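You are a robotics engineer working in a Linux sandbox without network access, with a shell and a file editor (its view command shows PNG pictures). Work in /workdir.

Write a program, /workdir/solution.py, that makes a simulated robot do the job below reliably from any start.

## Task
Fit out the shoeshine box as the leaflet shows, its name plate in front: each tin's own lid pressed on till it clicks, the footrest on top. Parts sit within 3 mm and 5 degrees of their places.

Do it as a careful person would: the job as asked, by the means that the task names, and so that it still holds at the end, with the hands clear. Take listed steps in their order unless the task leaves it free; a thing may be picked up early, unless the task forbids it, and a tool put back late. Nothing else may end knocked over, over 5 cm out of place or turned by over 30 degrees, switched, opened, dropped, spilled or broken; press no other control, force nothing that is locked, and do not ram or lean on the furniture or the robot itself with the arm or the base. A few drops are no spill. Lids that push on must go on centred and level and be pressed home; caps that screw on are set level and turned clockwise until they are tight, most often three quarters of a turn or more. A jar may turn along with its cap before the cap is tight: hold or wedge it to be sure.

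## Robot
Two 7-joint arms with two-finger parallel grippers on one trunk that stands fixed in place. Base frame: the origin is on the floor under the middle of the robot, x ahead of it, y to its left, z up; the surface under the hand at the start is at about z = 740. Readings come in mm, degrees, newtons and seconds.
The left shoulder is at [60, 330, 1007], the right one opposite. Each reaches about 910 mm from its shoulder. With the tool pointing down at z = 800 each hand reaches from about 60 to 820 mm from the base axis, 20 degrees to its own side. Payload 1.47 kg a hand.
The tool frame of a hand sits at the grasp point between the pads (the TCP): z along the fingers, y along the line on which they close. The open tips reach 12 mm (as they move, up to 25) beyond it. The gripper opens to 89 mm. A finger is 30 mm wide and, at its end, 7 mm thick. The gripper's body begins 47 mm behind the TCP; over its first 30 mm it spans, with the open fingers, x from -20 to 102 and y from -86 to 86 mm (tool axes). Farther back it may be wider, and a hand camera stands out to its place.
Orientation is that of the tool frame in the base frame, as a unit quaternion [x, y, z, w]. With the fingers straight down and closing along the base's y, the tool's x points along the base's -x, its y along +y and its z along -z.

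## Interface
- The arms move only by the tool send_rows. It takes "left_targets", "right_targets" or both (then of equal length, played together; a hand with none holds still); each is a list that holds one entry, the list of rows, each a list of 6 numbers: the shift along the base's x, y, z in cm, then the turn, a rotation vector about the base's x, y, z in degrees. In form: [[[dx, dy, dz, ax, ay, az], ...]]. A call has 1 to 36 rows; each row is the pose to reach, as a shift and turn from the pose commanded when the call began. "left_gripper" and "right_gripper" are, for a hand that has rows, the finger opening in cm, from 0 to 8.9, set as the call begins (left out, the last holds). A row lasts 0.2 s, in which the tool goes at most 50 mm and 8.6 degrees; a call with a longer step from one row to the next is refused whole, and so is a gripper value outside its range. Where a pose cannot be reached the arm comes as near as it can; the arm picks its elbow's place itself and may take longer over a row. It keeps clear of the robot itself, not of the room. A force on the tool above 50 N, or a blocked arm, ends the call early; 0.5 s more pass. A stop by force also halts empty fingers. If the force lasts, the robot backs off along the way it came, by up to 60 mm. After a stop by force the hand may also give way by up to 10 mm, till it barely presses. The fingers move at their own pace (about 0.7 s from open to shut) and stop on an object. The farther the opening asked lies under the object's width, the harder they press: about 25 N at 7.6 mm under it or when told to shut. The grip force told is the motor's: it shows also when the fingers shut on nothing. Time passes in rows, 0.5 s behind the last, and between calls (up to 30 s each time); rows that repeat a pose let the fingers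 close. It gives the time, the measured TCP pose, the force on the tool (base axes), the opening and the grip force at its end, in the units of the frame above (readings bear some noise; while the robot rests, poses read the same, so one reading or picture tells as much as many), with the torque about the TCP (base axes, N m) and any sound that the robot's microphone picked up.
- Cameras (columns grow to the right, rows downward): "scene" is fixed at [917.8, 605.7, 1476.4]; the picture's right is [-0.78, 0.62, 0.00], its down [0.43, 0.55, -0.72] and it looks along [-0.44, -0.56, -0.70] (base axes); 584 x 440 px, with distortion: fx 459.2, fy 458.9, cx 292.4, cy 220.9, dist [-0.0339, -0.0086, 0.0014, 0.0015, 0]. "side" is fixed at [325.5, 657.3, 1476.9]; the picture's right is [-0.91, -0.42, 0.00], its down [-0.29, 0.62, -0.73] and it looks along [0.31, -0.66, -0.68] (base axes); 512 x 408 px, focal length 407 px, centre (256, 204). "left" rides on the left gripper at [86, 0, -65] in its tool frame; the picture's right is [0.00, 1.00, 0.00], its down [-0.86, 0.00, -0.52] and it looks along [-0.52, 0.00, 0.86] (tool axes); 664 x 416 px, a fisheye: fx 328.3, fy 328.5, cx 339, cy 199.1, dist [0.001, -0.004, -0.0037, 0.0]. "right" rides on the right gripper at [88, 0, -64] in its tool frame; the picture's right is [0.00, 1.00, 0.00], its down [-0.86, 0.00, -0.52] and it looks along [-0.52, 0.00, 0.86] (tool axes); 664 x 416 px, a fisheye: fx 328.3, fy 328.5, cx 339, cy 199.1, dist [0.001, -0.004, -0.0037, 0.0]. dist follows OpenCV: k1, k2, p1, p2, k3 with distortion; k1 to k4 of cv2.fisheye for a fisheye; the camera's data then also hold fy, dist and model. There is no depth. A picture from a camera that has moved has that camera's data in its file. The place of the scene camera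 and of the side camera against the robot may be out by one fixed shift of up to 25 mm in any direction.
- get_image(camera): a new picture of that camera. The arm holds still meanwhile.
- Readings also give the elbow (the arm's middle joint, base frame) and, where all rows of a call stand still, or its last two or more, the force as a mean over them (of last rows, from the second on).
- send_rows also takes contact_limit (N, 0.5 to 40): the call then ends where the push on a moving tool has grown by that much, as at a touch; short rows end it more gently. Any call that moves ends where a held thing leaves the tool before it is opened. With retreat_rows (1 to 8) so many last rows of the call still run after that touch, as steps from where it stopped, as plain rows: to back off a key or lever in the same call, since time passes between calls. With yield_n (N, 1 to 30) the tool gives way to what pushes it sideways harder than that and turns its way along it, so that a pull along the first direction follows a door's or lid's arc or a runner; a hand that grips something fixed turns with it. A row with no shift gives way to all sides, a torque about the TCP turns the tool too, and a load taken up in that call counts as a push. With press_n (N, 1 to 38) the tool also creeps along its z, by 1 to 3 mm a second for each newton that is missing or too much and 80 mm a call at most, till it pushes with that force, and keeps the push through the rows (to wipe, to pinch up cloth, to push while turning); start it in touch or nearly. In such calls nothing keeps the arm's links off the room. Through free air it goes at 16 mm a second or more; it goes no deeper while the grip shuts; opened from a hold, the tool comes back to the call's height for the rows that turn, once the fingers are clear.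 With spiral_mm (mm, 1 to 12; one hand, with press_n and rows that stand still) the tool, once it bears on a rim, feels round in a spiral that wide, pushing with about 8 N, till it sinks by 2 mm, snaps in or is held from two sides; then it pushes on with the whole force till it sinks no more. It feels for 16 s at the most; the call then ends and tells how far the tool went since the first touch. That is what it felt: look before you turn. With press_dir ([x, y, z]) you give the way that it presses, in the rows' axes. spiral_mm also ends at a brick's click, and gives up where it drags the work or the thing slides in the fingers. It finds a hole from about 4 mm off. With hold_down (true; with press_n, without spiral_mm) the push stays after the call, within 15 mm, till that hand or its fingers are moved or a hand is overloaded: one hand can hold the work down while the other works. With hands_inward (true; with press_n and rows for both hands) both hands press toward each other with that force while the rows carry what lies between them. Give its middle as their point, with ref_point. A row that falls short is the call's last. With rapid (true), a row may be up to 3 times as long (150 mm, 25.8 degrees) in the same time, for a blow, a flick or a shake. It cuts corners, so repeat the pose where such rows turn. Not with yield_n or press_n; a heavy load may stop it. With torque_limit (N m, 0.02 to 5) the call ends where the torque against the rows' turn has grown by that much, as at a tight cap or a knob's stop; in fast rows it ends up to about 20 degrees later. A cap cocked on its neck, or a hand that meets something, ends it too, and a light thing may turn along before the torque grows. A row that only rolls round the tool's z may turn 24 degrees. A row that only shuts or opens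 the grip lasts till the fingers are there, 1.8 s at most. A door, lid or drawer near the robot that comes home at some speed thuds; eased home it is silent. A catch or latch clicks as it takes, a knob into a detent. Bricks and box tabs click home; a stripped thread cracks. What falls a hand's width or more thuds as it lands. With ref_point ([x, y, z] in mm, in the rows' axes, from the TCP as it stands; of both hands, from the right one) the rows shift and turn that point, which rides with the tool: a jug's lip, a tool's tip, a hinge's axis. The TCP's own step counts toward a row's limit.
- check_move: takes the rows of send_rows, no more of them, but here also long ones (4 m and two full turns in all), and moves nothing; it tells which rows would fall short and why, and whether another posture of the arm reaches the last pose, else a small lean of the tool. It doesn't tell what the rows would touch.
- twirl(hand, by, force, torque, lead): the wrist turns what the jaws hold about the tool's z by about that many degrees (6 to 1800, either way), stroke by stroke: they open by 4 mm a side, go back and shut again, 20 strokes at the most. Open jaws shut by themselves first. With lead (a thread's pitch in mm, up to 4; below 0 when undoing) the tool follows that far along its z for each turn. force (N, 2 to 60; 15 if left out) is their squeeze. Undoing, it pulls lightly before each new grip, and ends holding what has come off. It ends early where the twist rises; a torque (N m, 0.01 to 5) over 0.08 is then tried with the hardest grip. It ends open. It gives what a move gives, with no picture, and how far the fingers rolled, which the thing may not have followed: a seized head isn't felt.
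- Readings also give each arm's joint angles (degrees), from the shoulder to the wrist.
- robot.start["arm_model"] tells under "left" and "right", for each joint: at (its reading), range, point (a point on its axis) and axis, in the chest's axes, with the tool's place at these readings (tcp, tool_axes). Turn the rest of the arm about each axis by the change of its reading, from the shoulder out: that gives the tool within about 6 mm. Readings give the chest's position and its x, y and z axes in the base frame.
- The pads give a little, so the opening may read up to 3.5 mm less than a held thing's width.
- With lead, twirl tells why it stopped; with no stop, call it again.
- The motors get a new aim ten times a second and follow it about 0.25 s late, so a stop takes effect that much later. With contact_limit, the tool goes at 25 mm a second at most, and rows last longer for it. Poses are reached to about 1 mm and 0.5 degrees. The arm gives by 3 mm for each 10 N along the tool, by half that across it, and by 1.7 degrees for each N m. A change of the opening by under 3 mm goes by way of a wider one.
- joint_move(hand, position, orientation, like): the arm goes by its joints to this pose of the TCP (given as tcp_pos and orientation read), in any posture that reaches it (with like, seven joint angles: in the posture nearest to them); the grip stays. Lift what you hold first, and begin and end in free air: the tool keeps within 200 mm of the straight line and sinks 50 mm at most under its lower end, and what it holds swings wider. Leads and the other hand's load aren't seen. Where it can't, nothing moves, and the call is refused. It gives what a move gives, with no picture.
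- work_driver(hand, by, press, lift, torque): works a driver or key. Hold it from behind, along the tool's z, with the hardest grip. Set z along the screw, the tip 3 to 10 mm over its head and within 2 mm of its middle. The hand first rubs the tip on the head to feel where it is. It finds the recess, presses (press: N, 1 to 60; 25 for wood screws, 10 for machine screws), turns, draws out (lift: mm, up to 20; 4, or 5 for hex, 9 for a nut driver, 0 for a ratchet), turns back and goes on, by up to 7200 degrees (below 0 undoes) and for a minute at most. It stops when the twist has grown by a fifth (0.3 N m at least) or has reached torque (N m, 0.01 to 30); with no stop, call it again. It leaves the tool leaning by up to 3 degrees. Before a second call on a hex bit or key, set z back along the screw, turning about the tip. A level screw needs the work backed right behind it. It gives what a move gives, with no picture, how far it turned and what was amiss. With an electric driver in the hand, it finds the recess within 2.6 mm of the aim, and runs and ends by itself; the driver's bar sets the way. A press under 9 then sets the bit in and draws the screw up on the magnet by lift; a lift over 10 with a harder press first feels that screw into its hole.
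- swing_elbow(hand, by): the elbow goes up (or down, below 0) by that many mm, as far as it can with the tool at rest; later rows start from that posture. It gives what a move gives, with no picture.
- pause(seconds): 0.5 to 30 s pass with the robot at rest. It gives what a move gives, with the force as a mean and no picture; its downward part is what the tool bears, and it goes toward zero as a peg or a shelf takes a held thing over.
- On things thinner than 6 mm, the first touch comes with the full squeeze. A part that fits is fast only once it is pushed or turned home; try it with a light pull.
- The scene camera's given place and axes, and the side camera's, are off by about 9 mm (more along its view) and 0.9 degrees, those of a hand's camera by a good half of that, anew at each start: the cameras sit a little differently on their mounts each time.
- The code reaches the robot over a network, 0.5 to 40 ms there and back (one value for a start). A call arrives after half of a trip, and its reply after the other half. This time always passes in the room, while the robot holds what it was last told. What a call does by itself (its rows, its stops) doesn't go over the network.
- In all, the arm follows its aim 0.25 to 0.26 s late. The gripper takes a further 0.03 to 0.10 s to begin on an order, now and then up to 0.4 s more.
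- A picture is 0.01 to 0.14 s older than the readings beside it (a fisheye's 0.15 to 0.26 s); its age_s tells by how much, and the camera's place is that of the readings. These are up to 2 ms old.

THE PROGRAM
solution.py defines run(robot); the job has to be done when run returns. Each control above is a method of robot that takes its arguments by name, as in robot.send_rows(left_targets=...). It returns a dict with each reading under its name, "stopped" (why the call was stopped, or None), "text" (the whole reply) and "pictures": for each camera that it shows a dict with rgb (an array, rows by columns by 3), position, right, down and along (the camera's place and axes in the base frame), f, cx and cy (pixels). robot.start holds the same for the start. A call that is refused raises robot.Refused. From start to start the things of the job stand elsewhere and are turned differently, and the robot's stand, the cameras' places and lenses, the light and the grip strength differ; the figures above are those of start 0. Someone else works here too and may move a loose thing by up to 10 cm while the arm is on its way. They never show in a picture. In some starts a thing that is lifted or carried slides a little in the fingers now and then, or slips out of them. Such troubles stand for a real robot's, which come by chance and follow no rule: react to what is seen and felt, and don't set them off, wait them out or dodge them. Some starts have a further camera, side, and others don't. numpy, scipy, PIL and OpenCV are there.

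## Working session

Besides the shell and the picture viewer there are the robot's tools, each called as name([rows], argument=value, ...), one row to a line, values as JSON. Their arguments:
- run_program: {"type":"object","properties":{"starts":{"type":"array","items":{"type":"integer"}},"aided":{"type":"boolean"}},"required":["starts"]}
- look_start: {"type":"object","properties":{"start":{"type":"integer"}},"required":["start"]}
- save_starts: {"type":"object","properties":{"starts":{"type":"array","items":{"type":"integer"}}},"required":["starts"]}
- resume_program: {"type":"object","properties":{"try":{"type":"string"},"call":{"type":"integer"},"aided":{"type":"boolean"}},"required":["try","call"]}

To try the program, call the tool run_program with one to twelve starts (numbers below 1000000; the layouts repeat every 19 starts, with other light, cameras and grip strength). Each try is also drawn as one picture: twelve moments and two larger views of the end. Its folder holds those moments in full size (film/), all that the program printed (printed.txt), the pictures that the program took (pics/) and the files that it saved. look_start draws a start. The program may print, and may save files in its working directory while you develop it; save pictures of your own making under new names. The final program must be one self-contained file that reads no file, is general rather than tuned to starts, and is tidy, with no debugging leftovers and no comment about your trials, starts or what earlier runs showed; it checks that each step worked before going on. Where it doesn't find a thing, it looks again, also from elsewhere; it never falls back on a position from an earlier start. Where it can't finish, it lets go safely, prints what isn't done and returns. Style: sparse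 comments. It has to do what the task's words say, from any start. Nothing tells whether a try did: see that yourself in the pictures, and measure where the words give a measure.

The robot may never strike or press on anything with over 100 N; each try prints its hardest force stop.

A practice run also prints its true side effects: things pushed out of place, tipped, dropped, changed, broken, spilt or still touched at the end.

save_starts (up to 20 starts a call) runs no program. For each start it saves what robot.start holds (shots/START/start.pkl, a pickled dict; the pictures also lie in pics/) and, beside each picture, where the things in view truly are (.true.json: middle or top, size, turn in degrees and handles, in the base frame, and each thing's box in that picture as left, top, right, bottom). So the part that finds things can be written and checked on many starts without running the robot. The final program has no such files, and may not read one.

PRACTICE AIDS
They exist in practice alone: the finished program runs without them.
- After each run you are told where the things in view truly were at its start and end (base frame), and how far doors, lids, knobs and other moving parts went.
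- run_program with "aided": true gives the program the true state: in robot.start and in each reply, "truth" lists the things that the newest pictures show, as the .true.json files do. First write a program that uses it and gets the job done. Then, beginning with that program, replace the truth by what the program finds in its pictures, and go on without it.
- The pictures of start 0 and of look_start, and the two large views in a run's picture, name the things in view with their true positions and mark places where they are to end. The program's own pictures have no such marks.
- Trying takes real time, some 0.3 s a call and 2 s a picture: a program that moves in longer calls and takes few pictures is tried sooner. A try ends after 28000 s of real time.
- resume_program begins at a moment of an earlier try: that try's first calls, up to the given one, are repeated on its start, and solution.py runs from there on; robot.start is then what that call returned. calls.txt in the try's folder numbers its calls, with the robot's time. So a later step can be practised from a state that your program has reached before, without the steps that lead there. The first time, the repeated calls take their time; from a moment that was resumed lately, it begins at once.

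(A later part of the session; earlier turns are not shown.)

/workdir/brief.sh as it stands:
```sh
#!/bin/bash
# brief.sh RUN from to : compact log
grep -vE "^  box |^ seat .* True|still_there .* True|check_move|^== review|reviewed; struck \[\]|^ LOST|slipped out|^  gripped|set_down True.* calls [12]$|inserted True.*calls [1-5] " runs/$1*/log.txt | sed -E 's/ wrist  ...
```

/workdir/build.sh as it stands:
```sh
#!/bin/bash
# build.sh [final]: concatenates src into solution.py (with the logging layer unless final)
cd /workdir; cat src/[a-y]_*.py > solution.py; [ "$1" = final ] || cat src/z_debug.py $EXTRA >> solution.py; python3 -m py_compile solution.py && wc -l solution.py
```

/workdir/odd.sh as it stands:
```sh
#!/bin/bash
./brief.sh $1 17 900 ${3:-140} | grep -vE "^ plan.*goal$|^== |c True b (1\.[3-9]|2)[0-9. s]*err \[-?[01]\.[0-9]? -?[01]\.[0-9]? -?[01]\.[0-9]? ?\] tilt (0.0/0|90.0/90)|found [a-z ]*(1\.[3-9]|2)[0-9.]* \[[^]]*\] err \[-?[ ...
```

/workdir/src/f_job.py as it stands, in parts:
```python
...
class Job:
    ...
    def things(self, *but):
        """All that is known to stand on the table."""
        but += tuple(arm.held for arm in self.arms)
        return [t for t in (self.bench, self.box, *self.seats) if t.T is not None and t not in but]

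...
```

run_program(starts=[70,71,72,73,74,75], aided=true)

```text
start 70: the program ran to its end; ended at 1148 s after 660 calls; force stops 0; side effects: none; picture: runs/023_start70/film.png
truly, at the start (base frame, mm): long divider middle [751.0, -167.0, 769.0], turned -90.0 degrees; short divider middle [731.0, 168.0, 769.0], turned -90.0 degrees; footrest post middle [572.0, 58.0, 755.0], turned -25.0 degrees; short divider middle [731.0, -502.0, 769.0], turned -90.0 degrees; footrest post middle [594.0, -612.0, 755.0], turned -16.0 degrees; footrest middle [471.0, -167.0, 757.0], turned -90.0 degrees; small black polish tin middle [521.0, 302.0, 755.0], turned 75.0 degrees; small tan polish tin middle [503.0, 120.0, 759.0], turned 9.0 degrees; small oxblood polish tin middle [501.0, 54.0, 759.0], turned -90.0 degrees; wax dauber middle [662.0, 229.0, 783.0], turned 85.0 degrees; shoe white bottle middle [387.0, 107.0, 786.0], turned -36.0 degrees; small buffing brush middle [485.0, -690.0, 761.0], turned -157.0 degrees; small black polish lid middle [501.0, -470.0, 754.0], turned -90.0 degrees; small tan polish lid middle [501.0, -388.0, 754.0], turned -90.0 degrees; small oxblood polish lid middle [501.0, -552.0, 754.0], turned -90.0 degrees; shoeshine box middle [616.0, -167.0, 774.0], turned -90.0 degrees
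truly, at the end (base frame, mm): long divider middle [617.0, -167.0, 777.0], turned -90.0 degrees; short divider middle [617.0, -122.0, 777.0], turned 0.0 degrees; footrest post middle [617.0, -19.0, 834.0], turned 0.0 degrees; short divider middle [617.0, -212.0, 777.0], turned 0.0 degrees; footrest post middle [616.0, -315.0, 834.0], turned -180.0 degrees; footrest middle [617.0, -166.0, 900.0], turned -90.0 degrees; small black polish tin middle [573.0, -77.0, 767.0], turned 18.0 degrees; small tan polish tin middle [574.0, -167.0, 767.0], turned 4.0 degrees; small oxblood polish tin middle [574.0, -256.0, 767.0], turned -50.0 degrees; wax dauber middle [659.0, -76.0, 791.0], turned -30.0 degrees; shoe white bottle middle [658.0, -168.0, 803.0], turned -70.0 degrees; small buffing brush middle [660.0, -258.0, 778.0], turned -90.0 degrees; small black polish lid middle [573.0, -77.0, 775.0], turned -30.0 degrees; small tan polish lid middle [574.0, -167.0, 775.0], turned -33.0 degrees; small oxblood polish lid middle [574.0, -256.0, 775.0], turned 2.0 degrees; shoeshine box middle [617.0, -167.0, 774.0], turned -90.0 degrees
The box is fitted out.

start 71: the program ran to its end; ended at 1235 s after 688 calls; force stops 0; side effects: none; picture: runs/023_start71/film.png
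truly, at the start (base frame, mm): long divider middle [751.0, -117.0, 769.0], turned -90.0 degrees; short divider middle [731.0, 218.0, 769.0], turned -90.0 degrees; footrest post middle [689.0, 282.0, 826.0], turned 60.0 degrees; short divider middle [731.0, -452.0, 769.0], turned -90.0 degrees; footrest post middle [350.0, -235.0, 746.0], turned 21.0 degrees; footrest middle [471.0, -117.0, 757.0], turned -90.0 degrees; small black polish tin middle [482.0, 281.0, 759.0], turned 24.0 degrees; small tan polish tin middle [501.0, 186.0, 759.0], turned -90.0 degrees; small oxblood polish tin middle [501.0, 104.0, 759.0], turned -90.0 degrees; wax dauber middle [632.0, 226.0, 783.0], turned 46.0 degrees; shoe white bottle middle [832.0, 204.0, 795.0], turned -35.0 degrees; small buffing brush middle [589.0, -483.0, 770.0], turned -111.0 degrees; small black polish lid middle [501.0, -420.0, 754.0], turned -90.0 degrees; small tan polish lid middle [521.0, -338.0, 754.0], turned -24.0 degrees; small oxblood polish lid middle [501.0, -502.0, 754.0], turned -90.0 degrees; shoeshine box middle [616.0, -117.0, 774.0], turned -90.0 degrees
truly, at the end (base frame, mm): long divider middle [618.0, -120.0, 777.0], turned -90.0 degrees; short divider middle [618.0, -75.0, 777.0], turned 0.0 degrees; footrest post middle [617.0, 28.0, 834.0], turned 0.0 degrees; short divider middle [619.0, -165.0, 777.0], turned 0.0 degrees; footrest post middle [619.0, -267.0, 834.0], turned -180.0 degrees; footrest middle [619.0, -120.0, 900.0], turned -90.0 degrees; small black polish tin middle [575.0, -30.0, 767.0], turned -15.0 degrees; small tan polish tin middle [575.0, -120.0, 767.0], turned -108.0 degrees; small oxblood polish tin middle [576.0, -210.0, 767.0], turned -85.0 degrees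; wax dauber middle [661.0, -29.0, 791.0], turned -76.0 degrees; shoe white bottle middle [662.0, -121.0, 803.0], turned -137.0 degrees; small buffing brush middle [662.0, -211.0, 778.0], turned -90.0 degrees; small black polish lid middle [575.0, -30.0, 775.0], turned -32.0 degrees; small tan polish lid middle [575.0, -120.0, 775.0], turned 22.0 degrees; small oxblood polish lid middle [576.0, -210.0, 775.0], turned -20.0 degrees
the tan tin is no longer where it was
the post slipped out of the fingers
the post slipped out of the fingers
The box is fitted out.

start 72: the program ran to its end; ended at 1168 s after 665 calls; force stops 0; side effects: none; picture: runs/023_start72/film.png
truly, at the start (base frame, mm): long divider middle [751.0, -167.0, 769.0], turned -90.0 degrees; short divider middle [731.0, 168.0, 769.0], turned -90.0 degrees; footrest post middle [845.0, 94.0, 757.0], turned -137.0 degrees; short divider middle [731.0, -502.0, 769.0], turned -90.0 degrees; footrest post middle [338.0, -403.0, 746.0], turned -16.0 degrees; footrest middle [471.0, -167.0, 757.0], turned -90.0 degrees; small black polish tin middle [494.0, 234.0, 759.0], turned -30.0 degrees; small tan polish tin middle [490.0, 128.0, 759.0], turned -124.0 degrees; small oxblood polish tin middle [501.0, 54.0, 759.0], turned -90.0 degrees; wax dauber middle [810.0, 197.0, 783.0], turned -71.0 degrees; shoe white bottle middle [608.0, 281.0, 795.0], turned 121.0 degrees; small buffing brush middle [587.0, -399.0, 770.0], turned -174.0 degrees; small black polish lid middle [501.0, -470.0, 754.0], turned -90.0 degrees; small tan polish lid middle [501.0, -388.0, 754.0], turned -90.0 degrees; small oxblood polish lid middle [487.0, -598.0, 754.0], turned 99.0 degrees;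 shoeshine box middle [616.0, -167.0, 774.0], turned -90.0 degrees
truly, at the end (base frame, mm): long divider middle [617.0, -169.0, 777.0], turned -90.0 degrees; short divider middle [617.0, -124.0, 777.0], turned 0.0 degrees; footrest post middle [617.0, -21.0, 834.0], turned 0.0 degrees; short divider middle [617.0, -214.0, 777.0], turned 0.0 degrees; footrest post middle [617.0, -316.0, 834.0], turned -180.0 degrees; footrest middle [617.0, -168.0, 900.0], turned -90.0 degrees; small black polish tin middle [574.0, -80.0, 767.0], turned -82.0 degrees; small tan polish tin middle [574.0, -168.0, 767.0], turned -122.0 degrees; small oxblood polish tin middle [574.0, -260.0, 767.0], turned -93.0 degrees; wax dauber middle [659.0, -79.0, 791.0], turned -129.0 degrees; shoe white bottle middle [659.0, -168.0, 803.0], turned 111.0 degrees; small buffing brush middle [660.0, -259.0, 778.0], turned -90.0 degrees; small black polish lid middle [574.0, -80.0, 775.0], turned -28.0 degrees; small tan polish lid middle [574.0, -168.0, 775.0], turned -31.0 degrees; small oxblood polish lid middle [574.0, -260.0, 775.0], turned 176.0 degrees; shoeshine box middle [617.0, -169.0, 774.0], turned -90.0 degrees
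the black tin is no longer where it was
The box is fitted out.

start 73: the program ran to its end; ended at 1158 s after 669 calls; force stops 0; side effects: none; picture: runs/023_start73/film.png
truly, at the start (base frame, mm): long divider middle [751.0, -67.0, 769.0], turned -90.0 degrees; short divider middle [731.0, 268.0, 769.0], turned -90.0 degrees; footrest post middle [465.0, 301.0, 755.0], turned 103.0 degrees; short divider middle [731.0, -402.0, 769.0], turned -90.0 degrees; footrest post middle [695.0, -449.0, 755.0], turned 13.0 degrees; footrest middle [471.0, -67.0, 757.0], turned -90.0 degrees; small black polish tin middle [482.0, 367.0, 759.0], turned -118.0 degrees; small tan polish tin middle [501.0, 236.0, 759.0], turned -90.0 degrees; small oxblood polish tin middle [501.0, 154.0, 759.0], turned -90.0 degrees; wax dauber middle [580.0, 277.0, 783.0], turned 78.0 degrees; shoe white bottle middle [812.0, 292.0, 795.0], turned -60.0 degrees; small buffing brush middle [411.0, -527.0, 761.0], turned -82.0 degrees; small black polish lid middle [501.0, -370.0, 754.0], turned -90.0 degrees; small tan polish lid middle [501.0, -288.0, 754.0], turned -90.0 degrees; small oxblood polish lid middle [500.0, -477.0, 754.0], turned 52.0 degrees; shoeshine box middle [616.0, -67.0, 774.0], turned -90.0 degrees
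truly, at the end (base frame, mm): long divider middle [617.0, -66.0, 777.0], turned -90.0 degrees; short divider middle [617.0, -22.0, 777.0], turned 0.0 degrees; footrest post middle [617.0, 81.0, 834.0], turned 0.0 degrees; short divider middle [617.0, -111.0, 777.0], turned 0.0 degrees; footrest post middle [617.0, -214.0, 834.0], turned 180.0 degrees; footrest middle [617.0, -66.0, 900.0], turned -90.0 degrees; small black polish tin middle [573.0, 23.0, 767.0], turned -112.0 degrees; small tan polish tin middle [574.0, -66.0, 767.0], turned -117.0 degrees; small oxblood polish tin middle [574.0, -156.0, 767.0], turned -94.0 degrees; wax dauber middle [659.0, 23.0, 791.0], turned 73.0 degrees; shoe white bottle middle [659.0, -66.0, 803.0], turned -139.0 degrees; small buffing brush middle [660.0, -157.0, 778.0], turned 90.0 degrees; small black polish lid middle [573.0, 23.0, 775.0], turned -29.0 degrees; small tan polish lid middle [574.0, -66.0, 775.0], turned -135.0 degrees; small oxblood polish lid middle [574.0, -156.0, 775.0], turned 109.0 degrees
the post slipped out of the fingers
The box is fitted out.

start 74: the program ran to its end; ended at 1083 s after 614 calls; force stops 0; side effects: none; picture: runs/023_start74/film.png
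truly, at the start (base frame, mm): long divider middle [751.0, 33.0, 769.0], turned -90.0 degrees; short divider middle [731.0, 368.0, 769.0], turned -90.0 degrees; footrest post middle [601.0, 237.0, 826.0], turned 16.0 degrees; short divider middle [731.0, -302.0, 769.0], turned -90.0 degrees; footrest post middle [636.0, -421.0, 754.0], turned 111.0 degrees; footrest middle [471.0, 33.0, 757.0], turned -90.0 degrees; small black polish tin middle [501.0, 418.0, 759.0], turned -90.0 degrees; small tan polish tin middle [501.0, 336.0, 759.0], turned -90.0 degrees; small oxblood polish tin middle [487.0, 263.0, 759.0], turned 127.0 degrees; wax dauber middle [407.0, 330.0, 774.0], turned -83.0 degrees; shoe white bottle middle [826.0, 316.0, 795.0], turned -117.0 degrees; small buffing brush middle [793.0, -378.0, 770.0], turned 74.0 degrees; small black polish lid middle [508.0, -264.0, 754.0], turned 32.0 degrees; small tan polish lid middle [501.0, -188.0, 754.0], turned -90.0 degrees; small oxblood polish lid middle [515.0, -404.0, 754.0], turned -128.0 degrees; shoeshine box middle [616.0, 33.0, 774.0], turned -90.0 degrees
truly, at the end (base frame, mm): long divider middle [616.0, 33.0, 777.0], turned -90.0 degrees; short divider middle [616.0, 78.0, 777.0], turned -180.0 degrees; footrest post middle [616.0, 181.0, 834.0], turned 0.0 degrees; short divider middle [617.0, -11.0, 777.0], turned -180.0 degrees; footrest post middle [616.0, -114.0, 834.0], turned -180.0 degrees; footrest middle [616.0, 34.0, 900.0], turned -90.0 degrees; small black polish tin middle [574.0, 125.0, 767.0], turned -148.0 degrees; small tan polish tin middle [573.0, 33.0, 767.0], turned -143.0 degrees; small oxblood polish tin middle [573.0, -57.0, 767.0], turned 58.0 degrees; wax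 dauber middle [659.0, 125.0, 791.0], turned -95.0 degrees; shoe white bottle middle [659.0, 34.0, 803.0], turned 176.0 degrees; small buffing brush middle [659.0, -55.0, 778.0], turned 90.0 degrees; small black polish lid middle [574.0, 125.0, 775.0], turned 70.0 degrees; small tan polish lid middle [573.0, 33.0, 775.0], turned -67.0 degrees; small oxblood polish lid middle [573.0, -57.0, 775.0], turned -80.0 degrees; slat middle [288.0, -782.0, 756.0], turned -90.0 degrees
the bottle slipped out of the fingers
The box is fitted out.

start 75: the program ran to its end; ended at 1070 s after 605 calls; force stops 0; side effects: none; picture: runs/023_start75/film.png
truly, at the start (base frame, mm): long divider middle [751.0, -117.0, 769.0], turned -90.0 degrees; short divider middle [731.0, 218.0, 769.0], turned -90.0 degrees; footrest post middle [374.0, -93.0, 746.0], turned -2.0 degrees; short divider middle [731.0, -452.0, 769.0], turned -90.0 degrees; footrest post middle [441.0, -473.0, 755.0], turned -109.0 degrees; footrest middle [471.0, -117.0, 757.0], turned -90.0 degrees; small black polish tin middle [501.0, 268.0, 759.0], turned -90.0 degrees; small tan polish tin middle [501.0, 186.0, 759.0], turned -90.0 degrees; small oxblood polish tin middle [501.0, 104.0, 759.0], turned -90.0 degrees; wax dauber middle [520.0, 415.0, 757.0], turned -145.0 degrees; shoe white bottle middle [652.0, 392.0, 757.0], turned 178.0 degrees; small buffing brush middle [389.0, -314.0, 761.0], turned 110.0 degrees; small black polish lid middle [501.0, -420.0, 754.0], turned -90.0 degrees; small tan polish lid middle [513.0, -343.0, 754.0], turned -170.0 degrees; small oxblood polish lid middle [491.0, -545.0, 754.0], turned 113.0 degrees; shoeshine box middle [616.0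, -117.0, 774.0], turned -90.0 degrees
truly, at the end (base frame, mm): long divider middle [617.0, -117.0, 777.0], turned -90.0 degrees; short divider middle [617.0, -72.0, 777.0], turned 0.0 degrees; footrest post middle [617.0, 31.0, 834.0], turned -180.0 degrees; short divider middle [617.0, -162.0, 777.0], turned 0.0 degrees; footrest post middle [618.0, -264.0, 834.0], turned -180.0 degrees; footrest middle [618.0, -117.0, 900.0], turned -90.0 degrees; small black polish tin middle [575.0, -27.0, 767.0], turned -109.0 degrees; small tan polish tin middle [574.0, -118.0, 767.0], turned -119.0 degrees; small oxblood polish tin middle [574.0, -206.0, 767.0], turned -88.0 degrees; wax dauber middle [659.0, -25.0, 791.0], turned -88.0 degrees; shoe white bottle middle [659.0, -119.0, 803.0], turned 51.0 degrees; small buffing brush middle [660.0, -207.0, 778.0], turned -90.0 degrees; small black polish lid middle [575.0, -27.0, 775.0], turned 58.0 degrees; small tan polish lid middle [574.0, -118.0, 775.0], turned -125.0 degrees; small oxblood polish lid middle [574.0, -206.0, 775.0], turned -47.0 degrees
The box is fitted out.
```

```bash
cd /workdir; cat o1.txt | cut -c1-130; for s in 70 71 72 73 74 75; do echo "--- $s"; ./odd.sh 023_start$s 40 150; done; ls runs/023_start70; tail -3 runs/023_start70/printed.txt | cut -c1-200
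```

```text
19 box [-12.67  -3.     0.  ] [-0.35  0.38  0.07] 0.67 3
Traceback (most recent call last):
  File "/workdir/t6.py", line 11, in <module>
    found=identify(parts,W,known,region,lambda n:[T@pose(p) for p in ((135,0,0),(115,335,0),(115,-335,0))] if 'div' in n else ())
  File "/workdir/src/c_view.py", line 561, in identify
    poses += search(SHAPES[name], lies, views, relief, region, seeds)
TypeError: can only concatenate tuple (not "list") to tuple
--- 70
 c True b 1.58 s 0.80 err [ 0. 0.5 -0. ] tilt 0.0/0 yaw 0.0
 hold prior err [-0. -0.5 2.9] tilt 0.2/4 yaw -0.2 pic 42
 c True b 1.78 s 0.70 err [-0.2 0.2 -0.3] tilt 12.8/13
 hold prior err [ 0.3 -0.5 -0.1] tilt 0.1/1 | fit 0.83 err [ 1. -1.2 1.7] tilt 1.9/1 pic 50
 hold prior err [ 0.3 0.5 -0.2] tilt 0.1/0 | fit 0.84 err [0.2 0.5 0. ] tilt 0.9/0 pic 58
 hold prior err [ 0.5 1.3 -0.2] tilt 0.3/1 | fit 0.77 err [-0.8 -0. 0.3] tilt 1.8/1 pic 74
 snap in send_rows 282
 snap in send_rows 312
 c True b 1.94 s 0.79 err [ 0. 0.5 -0. ] tilt 0.0/0
 hold prior err [ 0.1 -0.1 -1. ] tilt 0.1/1 | fit 0.78 err [0.4 0.1 0.6] tilt 0.6/1 pic 90
 pushed False [ 1.3 -0. -10.5] calls 3
 easiest ('right', 'cost 0.0', 'tilt 0', array([ 573.9, -256.7, 804.3])) of 144
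 snap in send_rows 360
 PRESS oxblood lid True
 seat closed oxblood tin False s 0.52 0.49 off [1.6 0. ] err [-2.1 0.3 0. ] tilt 0.0/0
 hold prior err [-1.2 -1. 0.1] tilt 0.2/0 | fit 0.76 err [0.8 0.9 2.9] tilt 1.8/0 taken pic 98
 hold prior err [ 0.4 0.2 -0.8] tilt 0.2/0 yaw -0.1 pic 106
 c True b 1.23 s 0.60 err [0. 0.9 0.7] tilt 0.0/0
 hold prior err [ 0.2 -0.3 -0.4] tilt 0.1/1 pic 114
 c True b 1.60 s 0.79 err [ 0.1 1.2 -0. ] tilt 0.0/0
 hold prior err [ 0.8 -0.2 0.1] tilt 0.3/1 pic 122
 hold prior err [-0.3 -5.6 1.9] tilt 0.1/1 yaw 0.0 pic 136
 inserted True [-0.6 -4.1 1.3] calls 43 from call 529
 hold prior err [ 0.2 -0.4 -0. ] tilt 0.3/1 yaw 0.0 pic 152
end t 1172 cpu 191 calls 660 pics 162
--- 71
 c True b 1.59 s 0.83 err [ 0.6 0.5 -0. ] tilt 0.0/0 yaw -0.0
 inserted True [ 0.7 -3.3 0. ] calls 9 from call 77
 c True b 1.53 s 0.81 err [ 0.6 0.4 -0. ] tilt 0.0/0 yaw -0.1
 hold prior err [ 0.5 -0.3 -0.5] tilt 0.4/0 yaw 0.5 pic 34
 c True b 1.50 s 0.78 err [ 0.4 0.3 -0. ] tilt 0.0/0 yaw 0.1
 c True b 1.84 s 0.74 err [ 0.3 -0.2 0.1] tilt 0.0/0
 hold prior err [ 0.3 -0.6 0.2] tilt 0.1/0 | fit 0.85 err [ 0.7 -1. 0.4] tilt 0.2/0 pic 50
 c True b 1.98 s 0.78 err [ 0.7 -0.1 0.1] tilt 0.0/0
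 TROUBLE the tan tin is no longer where it was call 212 pic 57
 found tan tin 1.80 [576. 181. 759.] err [ 0.9 -0.3 0.1] tilt 0.0/0
 c True b 1.98 s 0.80 err [ 0.7 -0.2 0.1] tilt 0.0/0
 hold prior err [ 1.1 -0.5 -0.1] tilt 0.2/0 | fit 0.85 err [ 1.2 -0.6 0.4] tilt 0.1/0 pic 65
 c True b 1.95 s 0.80 err [ 0.6 -0.1 0.1] tilt 0.0/0
 hold prior err [ 0.6 -0. 0.8] tilt 0.2/0 | fit 0.88 err [2. 1.3 2.4] tilt 0.5/0 pic 73
 c True b 2.12 s 0.81 err [ 0.5 0.4 -0. ] tilt 0.0/0
 hold prior err [0.5 0.3 2.6] tilt 0.3/0 | fit 0.79 err [0.8 0.5 0.8] tilt 0.3/0 pic 81
 snap in send_rows 306
 c True b 2.06 s 0.81 err [ 0.5 0.5 -0. ] tilt 0.0/0
 snap in send_rows 340
 c True b 1.96 s 0.82 err [ 0.6 0.5 -0. ] tilt 0.0/0
 hold prior err [ 0.8 0.2 -0.4] tilt 0.1/0 | fit 0.80 err [1.2 0.7 0.7] tilt 0.7/0 pic 97
 snap in send_rows 374
 c True b 1.06 s 0.54 err [ 0.7 0.5 -0.5] tilt 0.0/0 yaw 0.5
 hold prior err [-0.2 1.8 8.9] tilt 0.4/0 yaw -0.4 pic 105
 c True b 1.26 s 0.66 err [ 0.7 -0.2 0.7] tilt 0.0/0
 c True b 1.58 s 0.82 err [ 0.4 0.1 -0. ] tilt 0.0/0
 hold prior err [0.3 0.4 2.4] tilt 0.0/0 pic 121
 c True b 2.16 s 0.75 err [ 0.9 0.2 -0. ] tilt 90.0/90
 ! 507 right [ 424.2 -266.4 816.7] J [ 37. 19. -50. 133. 54. 74. -20.] ['stopped in row 9 (right hand): the held thing left the tool; the commanded po
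 found post 2.15 [ 363. -235. 746.] err [ 0.4 0.7 -0. ] tilt 90.0/90
 c True b 2.19 s 0.77 err [ 0.1 0.6 -0. ] tilt 90.0/90
 c True b 1.35 s 0.61 err [ 0.5 -0.2 -0. ] tilt 0.0/0 yaw 1.0
 ! 579 left [638.7 109.2 935.3] J [ 10. 32. 15. 80. -8. 69. -45.] ['stopped in row 15 (left hand): the held thing left the tool; the commanded pose is
 found post 1.87 [708. 90. 755.] err [ 1.7 -0.5 -0. ] tilt 90.0/90
 c True b 1.98 s 0.73 err [ 0.4 -0.7 -0. ] tilt 90.0/90
 c True b 2.10 s 0.83 err [ 0.6 0.5 -0. ] tilt 0.0/0 yaw -0.0
 hold prior err [ 0.2 0.6 -0. ] tilt 0.5/1 yaw 0.2 pic 177
end t 1290 cpu 232 calls 688 pics 187
--- 72
 c True b 1.59 s 0.78 err [ 0.7 0.1 -0. ] tilt 0.0/0 yaw -0.0
 hold prior err [ 0.4 -1.2 0.2] tilt 0.2/0 yaw 0.0 pic 26
 c True b 1.59 s 0.78 err [ 0.6 -0.1 -0. ] tilt 0.0/0 yaw 0.0
 hold prior err [ 0. -0.1 0.7] tilt 0.1/0 yaw 0.1 pic 34
 c True b 1.55 s 0.73 err [ 0.2 0.4 -0. ] tilt 0.0/0 yaw -0.1
 TROUBLE the black tin is no longer where it was call 171 pic 49
 hold prior err [ 0.4 -0.8 0. ] tilt 0.1/0 | fit 0.82 err [-0.5 0.2 0.1] tilt 0.4/0 pic 57
 c True b 2.07 s 0.81 err [ 0.4 -0. -0. ] tilt 0.0/0
 hold prior err [ 0.1 0.1 -0.2] tilt 0.2/0 | fit 0.79 err [0.2 0.2 1.4] tilt 0.8/0 pic 81
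 snap in send_rows 305
 c True b 2.06 s 0.84 err [ 0.1 -0.1 -0. ] tilt 0.0/0
 hold prior err [ 0.3 0.2 -0.7] tilt 0.4/1 | fit 0.82 err [0.5 0.4 0.9] tilt 0.2/1 pic 89
 snap in send_rows 336
 c True b 2.04 s 0.83 err [ 0.5 0.1 -0. ] tilt 0.0/0
 hold prior err [ 0.6 0.4 -0.2] tilt 0.5/1 | fit 0.79 err [0.9 0.8 1.2] tilt 0.1/1 pic 97
 snap in send_rows 366
 c True b 1.15 s 0.56 err [ 0.7 -0.4 -0.5] tilt 0.0/0 yaw 0.6
 c True b 1.18 s 0.59 err [0.2 0.3 0.7] tilt 0.0/0
 hold prior err [ 0. -0. 0.3] tilt 0.0/0 pic 113
 c True b 1.46 s 0.68 err [ 0.5 0.1 -0. ] tilt 0.0/0
 c True b 2.17 s 0.74 err [ 0.3 -0.6 -0. ] tilt 90.0/90
 hold prior err [ 0.5 -0.4 0.1] tilt 0.4/0 yaw 0.2 pic 135
 inserted True [ 0.6 -1. 0.3] calls 25 from call 501
 c True b 1.64 s 0.57 err [ 0.8 -0.2 -2. ] tilt 90.0/91
 hold prior err [-0.2 -1.3 -0.1] tilt 0.4/2 yaw -0.0 pic 143
 inserted True [-0.6 -1.6 -0.2] calls 47 from call 560
 c True b 2.04 s 0.78 err [ 0.3 -0.4 -0. ] tilt 0.0/0 yaw -0.0
 hold prior err [ 0.3 -1.2 -0.6] tilt 0.5/1 yaw 0.2 pic 151
end t 1215 cpu 204 calls 665 pics 161
--- 73
 c True b 1.45 s 0.64 err [ 0.1 0.8 -0. ] tilt 0.0/0 yaw -0.0
 c True b 1.47 s 0.71 err [ 0.1 0.6 -0. ] tilt 0.0/0 yaw 0.0
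 c True b 1.37 s 0.63 err [ 0. 0.8 -0. ] tilt 0.0/0 yaw 0.1
 hold prior err [ 0.1 -0.3 -0.2] tilt 0.4/1 yaw 0.0 pic 42
 hold prior err [-0. 0.5 2.5] tilt 0.2/0 | fit 0.89 err [ 1.5 -0.3 1.7] tilt 0.8/0 pic 50
 hold prior err [ 0.4 -0.2 0.4] tilt 0.2/0 | fit 0.86 err [ 1.5 -1.3 2.5] tilt 0.5/0 pic 58
 hold prior err [ 0.3 0.3 -0.1] tilt 0.2/0 | fit 0.83 err [1.1 1.1 1.4] tilt 0.9/0 pic 66
 c True b 2.07 s 0.73 err [ 0.1 0.3 -0. ] tilt 0.0/0
 hold prior err [ 0.5 0.4 -0.7] tilt 0.3/0 | fit 0.72 err [1.1 1. 1.3] tilt 1.0/0 pic 74
 snap in send_rows 292
 snap in send_rows 322
 seat closed tan tin False s 0.72 0.74 off [1.7 0. ] err [0.1 0.3 0. ] tilt 0.0/0
 hold prior err [ 0. -0.5 -0.3] tilt 0.2/0 | fit 0.68 err [1. 0.5 1.2] tilt 0.4/0 pic 87
 c True b 1.94 s 0.73 err [ 0.2 0.5 -0. ] tilt 0.0/0
 snap in send_rows 380
 c True b 1.46 s 0.66 err [ 0.7 0.1 -0.5] tilt 0.0/0 yaw -0.1
 c True b 1.27 s 0.60 err [0.1 0.9 0.7] tilt 0.0/0
 hold prior err [ 0.7 0.1 -0.2] tilt 0.3/0 pic 111
 c True b 1.58 s 0.77 err [ 0.1 1.4 -0. ] tilt 0.0/0
 hold prior err [ 0. -0. -0.2] tilt 0.3/1 pic 119
 inserted True [ 0.5 -0.9 0.3] calls 7 from call 531
 c True b 2.06 s 0.72 err [ 0.2 1.1 -0. ] tilt 90.0/90
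 ! 563 left [520. 259.9 831.9] J [-19. 39. 24. 91. 7. 87. -10.] ['stopped in row 8 (left hand): the held thing left the tool; the commanded pose is no
 hold prior err [ 0.4 -0.1 -0.2] tilt 0.0/0 yaw 0.3 pic 162
end t 1159 cpu 196 calls 669 pics 172
--- 74
 c True b 1.59 s 0.75 err [ 0.1 0.3 -0. ] tilt 0.0/0 yaw 0.0
 hold prior err [ 0.3 -0. -0.5] tilt 0.1/0 yaw -0.2 pic 42
 c True b 1.28 s 0.62 err [0.1 0.6 0.1] tilt 0.0/0
 hold prior err [ 0.7 -0.6 0.4] tilt 0.3/0 | fit 0.82 err [ 1. -0.8 1.7] tilt 0.6/0 pic 50
 hold prior err [-0.4 -0.1 6. ] tilt 0.1/1 | fit 0.74 err [ 0.7 -1.1 3.4] tilt 0.3/1 taken pic 58
 hold prior err [ 1. -0.7 0.4] tilt 0.1/0 | fit 0.86 err [ 0.9 -0.6 1.9] tilt 0.5/0 pic 66
 snap in send_rows 278
 hold prior err [ 0.3 -0. -0.6] tilt 0.2/0 | fit 0.77 err [0.8 0.5 0.8] tilt 0.2/0 pic 82
 snap in send_rows 320
 hold prior err [ 0.5 -0.3 -0.6] tilt 0.3/3 | fit 0.73 err [ 0.8 -0. 0.9] tilt 0.9/3 pic 90
 snap in send_rows 352
 c True b 1.12 s 0.61 err [-0. 0.5 -0.5] tilt 0.0/0 yaw 0.1
 hold prior err [-0.2 -0.6 1.2] tilt 0.4/3 yaw 0.0 pic 98
 c True b 1.62 s 0.80 err [ 0.1 0.5 -0. ] tilt 0.0/0
 ! 438 left [806.8 282.1 937.7] J [ -5. 52. 16. 51. -11. 64. -6.] ['stopped in row 7 (left hand): the held thing left the tool; the commanded pose is 
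 found bottle 1.57 [826. 318. 795.] err [ 0.1 0.4 -0. ] tilt 0.0/0
 hold prior err [ 0.6 -0.7 -0.1] tilt 0.3/0 pic 127
 c True b 1.90 s 0.60 err [-0.9 0.3 -0. ] tilt 86.5/86
 c True b 1.29 s 0.57 err [ 0.1 0.6 -0. ] tilt 0.0/0 yaw -1.0
 hold prior err [ 0.2 -0.2 0.1] tilt 0.4/0 yaw 0.2 pic 149
 c True b 2.07 s 0.82 err [ 0.1 0.2 -0. ] tilt 0.0/0 yaw -0.1
 hold prior err [ 0.3 0.4 -1.1] tilt 0.5/1 yaw -0.0 pic 157
end t 1129 cpu 208 calls 614 pics 167
--- 75
 c True b 1.58 s 0.81 err [ 0.6 0.5 -0. ] tilt 0.0/0 yaw 0.0
 hold prior err [ 0.3 0.3 -0.1] tilt 0.2/1 yaw 0.0 pic 26
 c True b 1.56 s 0.78 err [ 0.7 0.4 -0. ] tilt 0.0/0 yaw -0.0
 hold prior err [ 0.2 0.5 -0.1] tilt 0.4/0 yaw 0.1 pic 34
 c True b 1.57 s 0.80 err [ 0.2 -0.1 -0. ] tilt 0.0/0 yaw 0.1
 hold prior err [ 0.9 0. -0.1] tilt 0.2/0 yaw -0.1 pic 42
 c True b 1.24 s 0.64 err [ 0.3 -0.4 0.1] tilt 0.0/0
 hold prior err [ 0.5 -0.2 0.3] tilt 0.6/1 | fit 0.84 err [ 0.5 -0.2 0.3] tilt 0.6/1 pic 50
 c True b 2.02 s 0.79 err [ 0.4 -0.3 0.1] tilt 0.0/0
 hold prior err [ 0.7 -1. 0.7] tilt 0.1/0 | fit 0.87 err [ 1.5 -1.7 2. ] tilt 1.0/0 pic 58
 c True b 1.98 s 0.80 err [ 0.4 -0.4 0.1] tilt 0.0/0
 c True b 2.04 s 0.77 err [ 0.7 0.5 -0. ] tilt 0.0/0
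 snap in send_rows 274
 c True b 2.10 s 0.80 err [ 0.7 0.4 -0. ] tilt 0.0/0
 hold prior err [ 0.3 -0. -0.8] tilt 0.3/1 | fit 0.77 err [ 0.3 -0.1 0.1] tilt 1.2/1 pic 82
 snap in send_rows 307
 c True b 1.97 s 0.79 err [ 0.6 0.6 -0. ] tilt 0.0/0
 hold prior err [ 0.3 0.4 -1.1] tilt 0.2/0 | fit 0.75 err [0.4 0.4 0.2] tilt 0.7/0 pic 90
 snap in send_rows 338
 c True b 1.51 s 0.72 err [ 1.1 0.4 -0.5] tilt 0.0/0 yaw -0.4
 c True b 1.56 s 0.64 err [ 0.1 -0.5 -0.6] tilt 97.3/97
 hold prior err [ 0.4 -1.2 -0.3] tilt 0.3/1 pic 106
 c True b 1.78 s 0.74 err [ 0.6 -0.8 -0.1] tilt 90.0/90
 seat bottle False s 0.76 0.75 off [1.9 0. ] err [ 0.1 0.1 -0. ] tilt 0.0/0
 c True b 1.54 s 0.75 err [ 0.1 0.1 -0. ] tilt 0.0/0
 hold prior err [ 0.4 0.5 -0.6] tilt 0.3/1 pic 119
 c True b 1.83 s 0.53 err [1. 0.8 0.5] tilt 90.7/90
 inserted True [-0.2 -0.8 -0.5] calls 15 from call 506
 c True b 2.11 s 0.71 err [ 0.7 0.7 -0. ] tilt 90.0/90
 c True b 2.06 s 0.80 err [ 0.8 0.4 -0. ] tilt 0.0/0 yaw 0.0
 hold prior err [ 0.1 0.3 -0.7] tilt 0.1/0 yaw -0.1 pic 149
end t 1112 cpu 187 calls 605 pics 159
calls.txt
film
film.png
log.txt
meta.pkl
pics
printed.txt
solution.py
The box is fitted out.
```

View /workdir/runs/023_start71/film.png

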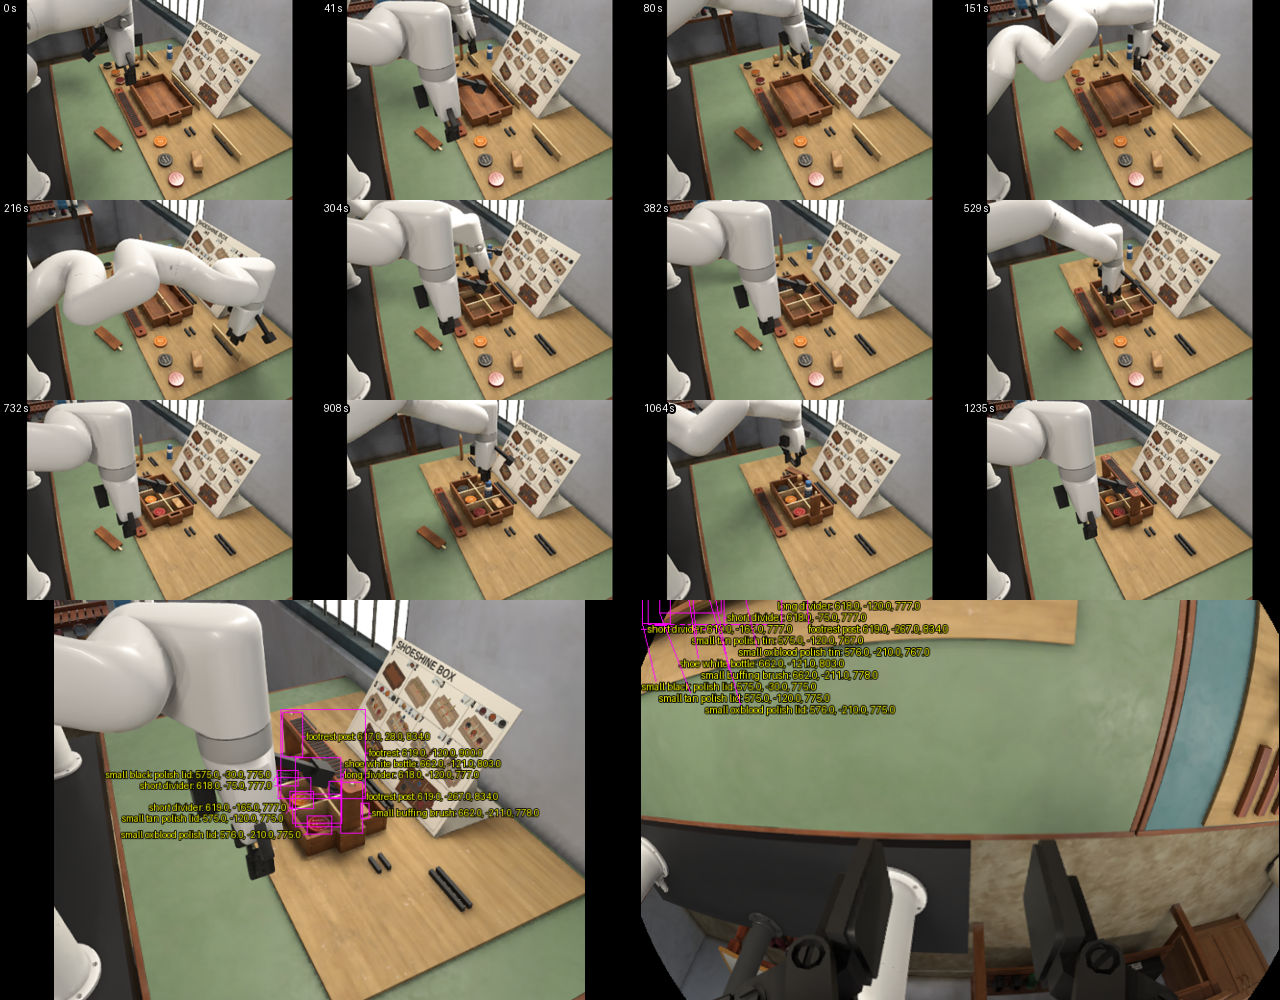

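```bash
cd /workdir
sed -i "s/if 'div' in n else ())/if 'div' in n else [])/" t6.py; OMP_NUM_THREADS=1 nohup python3 t6.py $(seq 19 37) > o1.txt 2>&1 &
cd /workdir; EXTRA=exp/drops.py ./build.sh
```

```text
2087 solution.py
```

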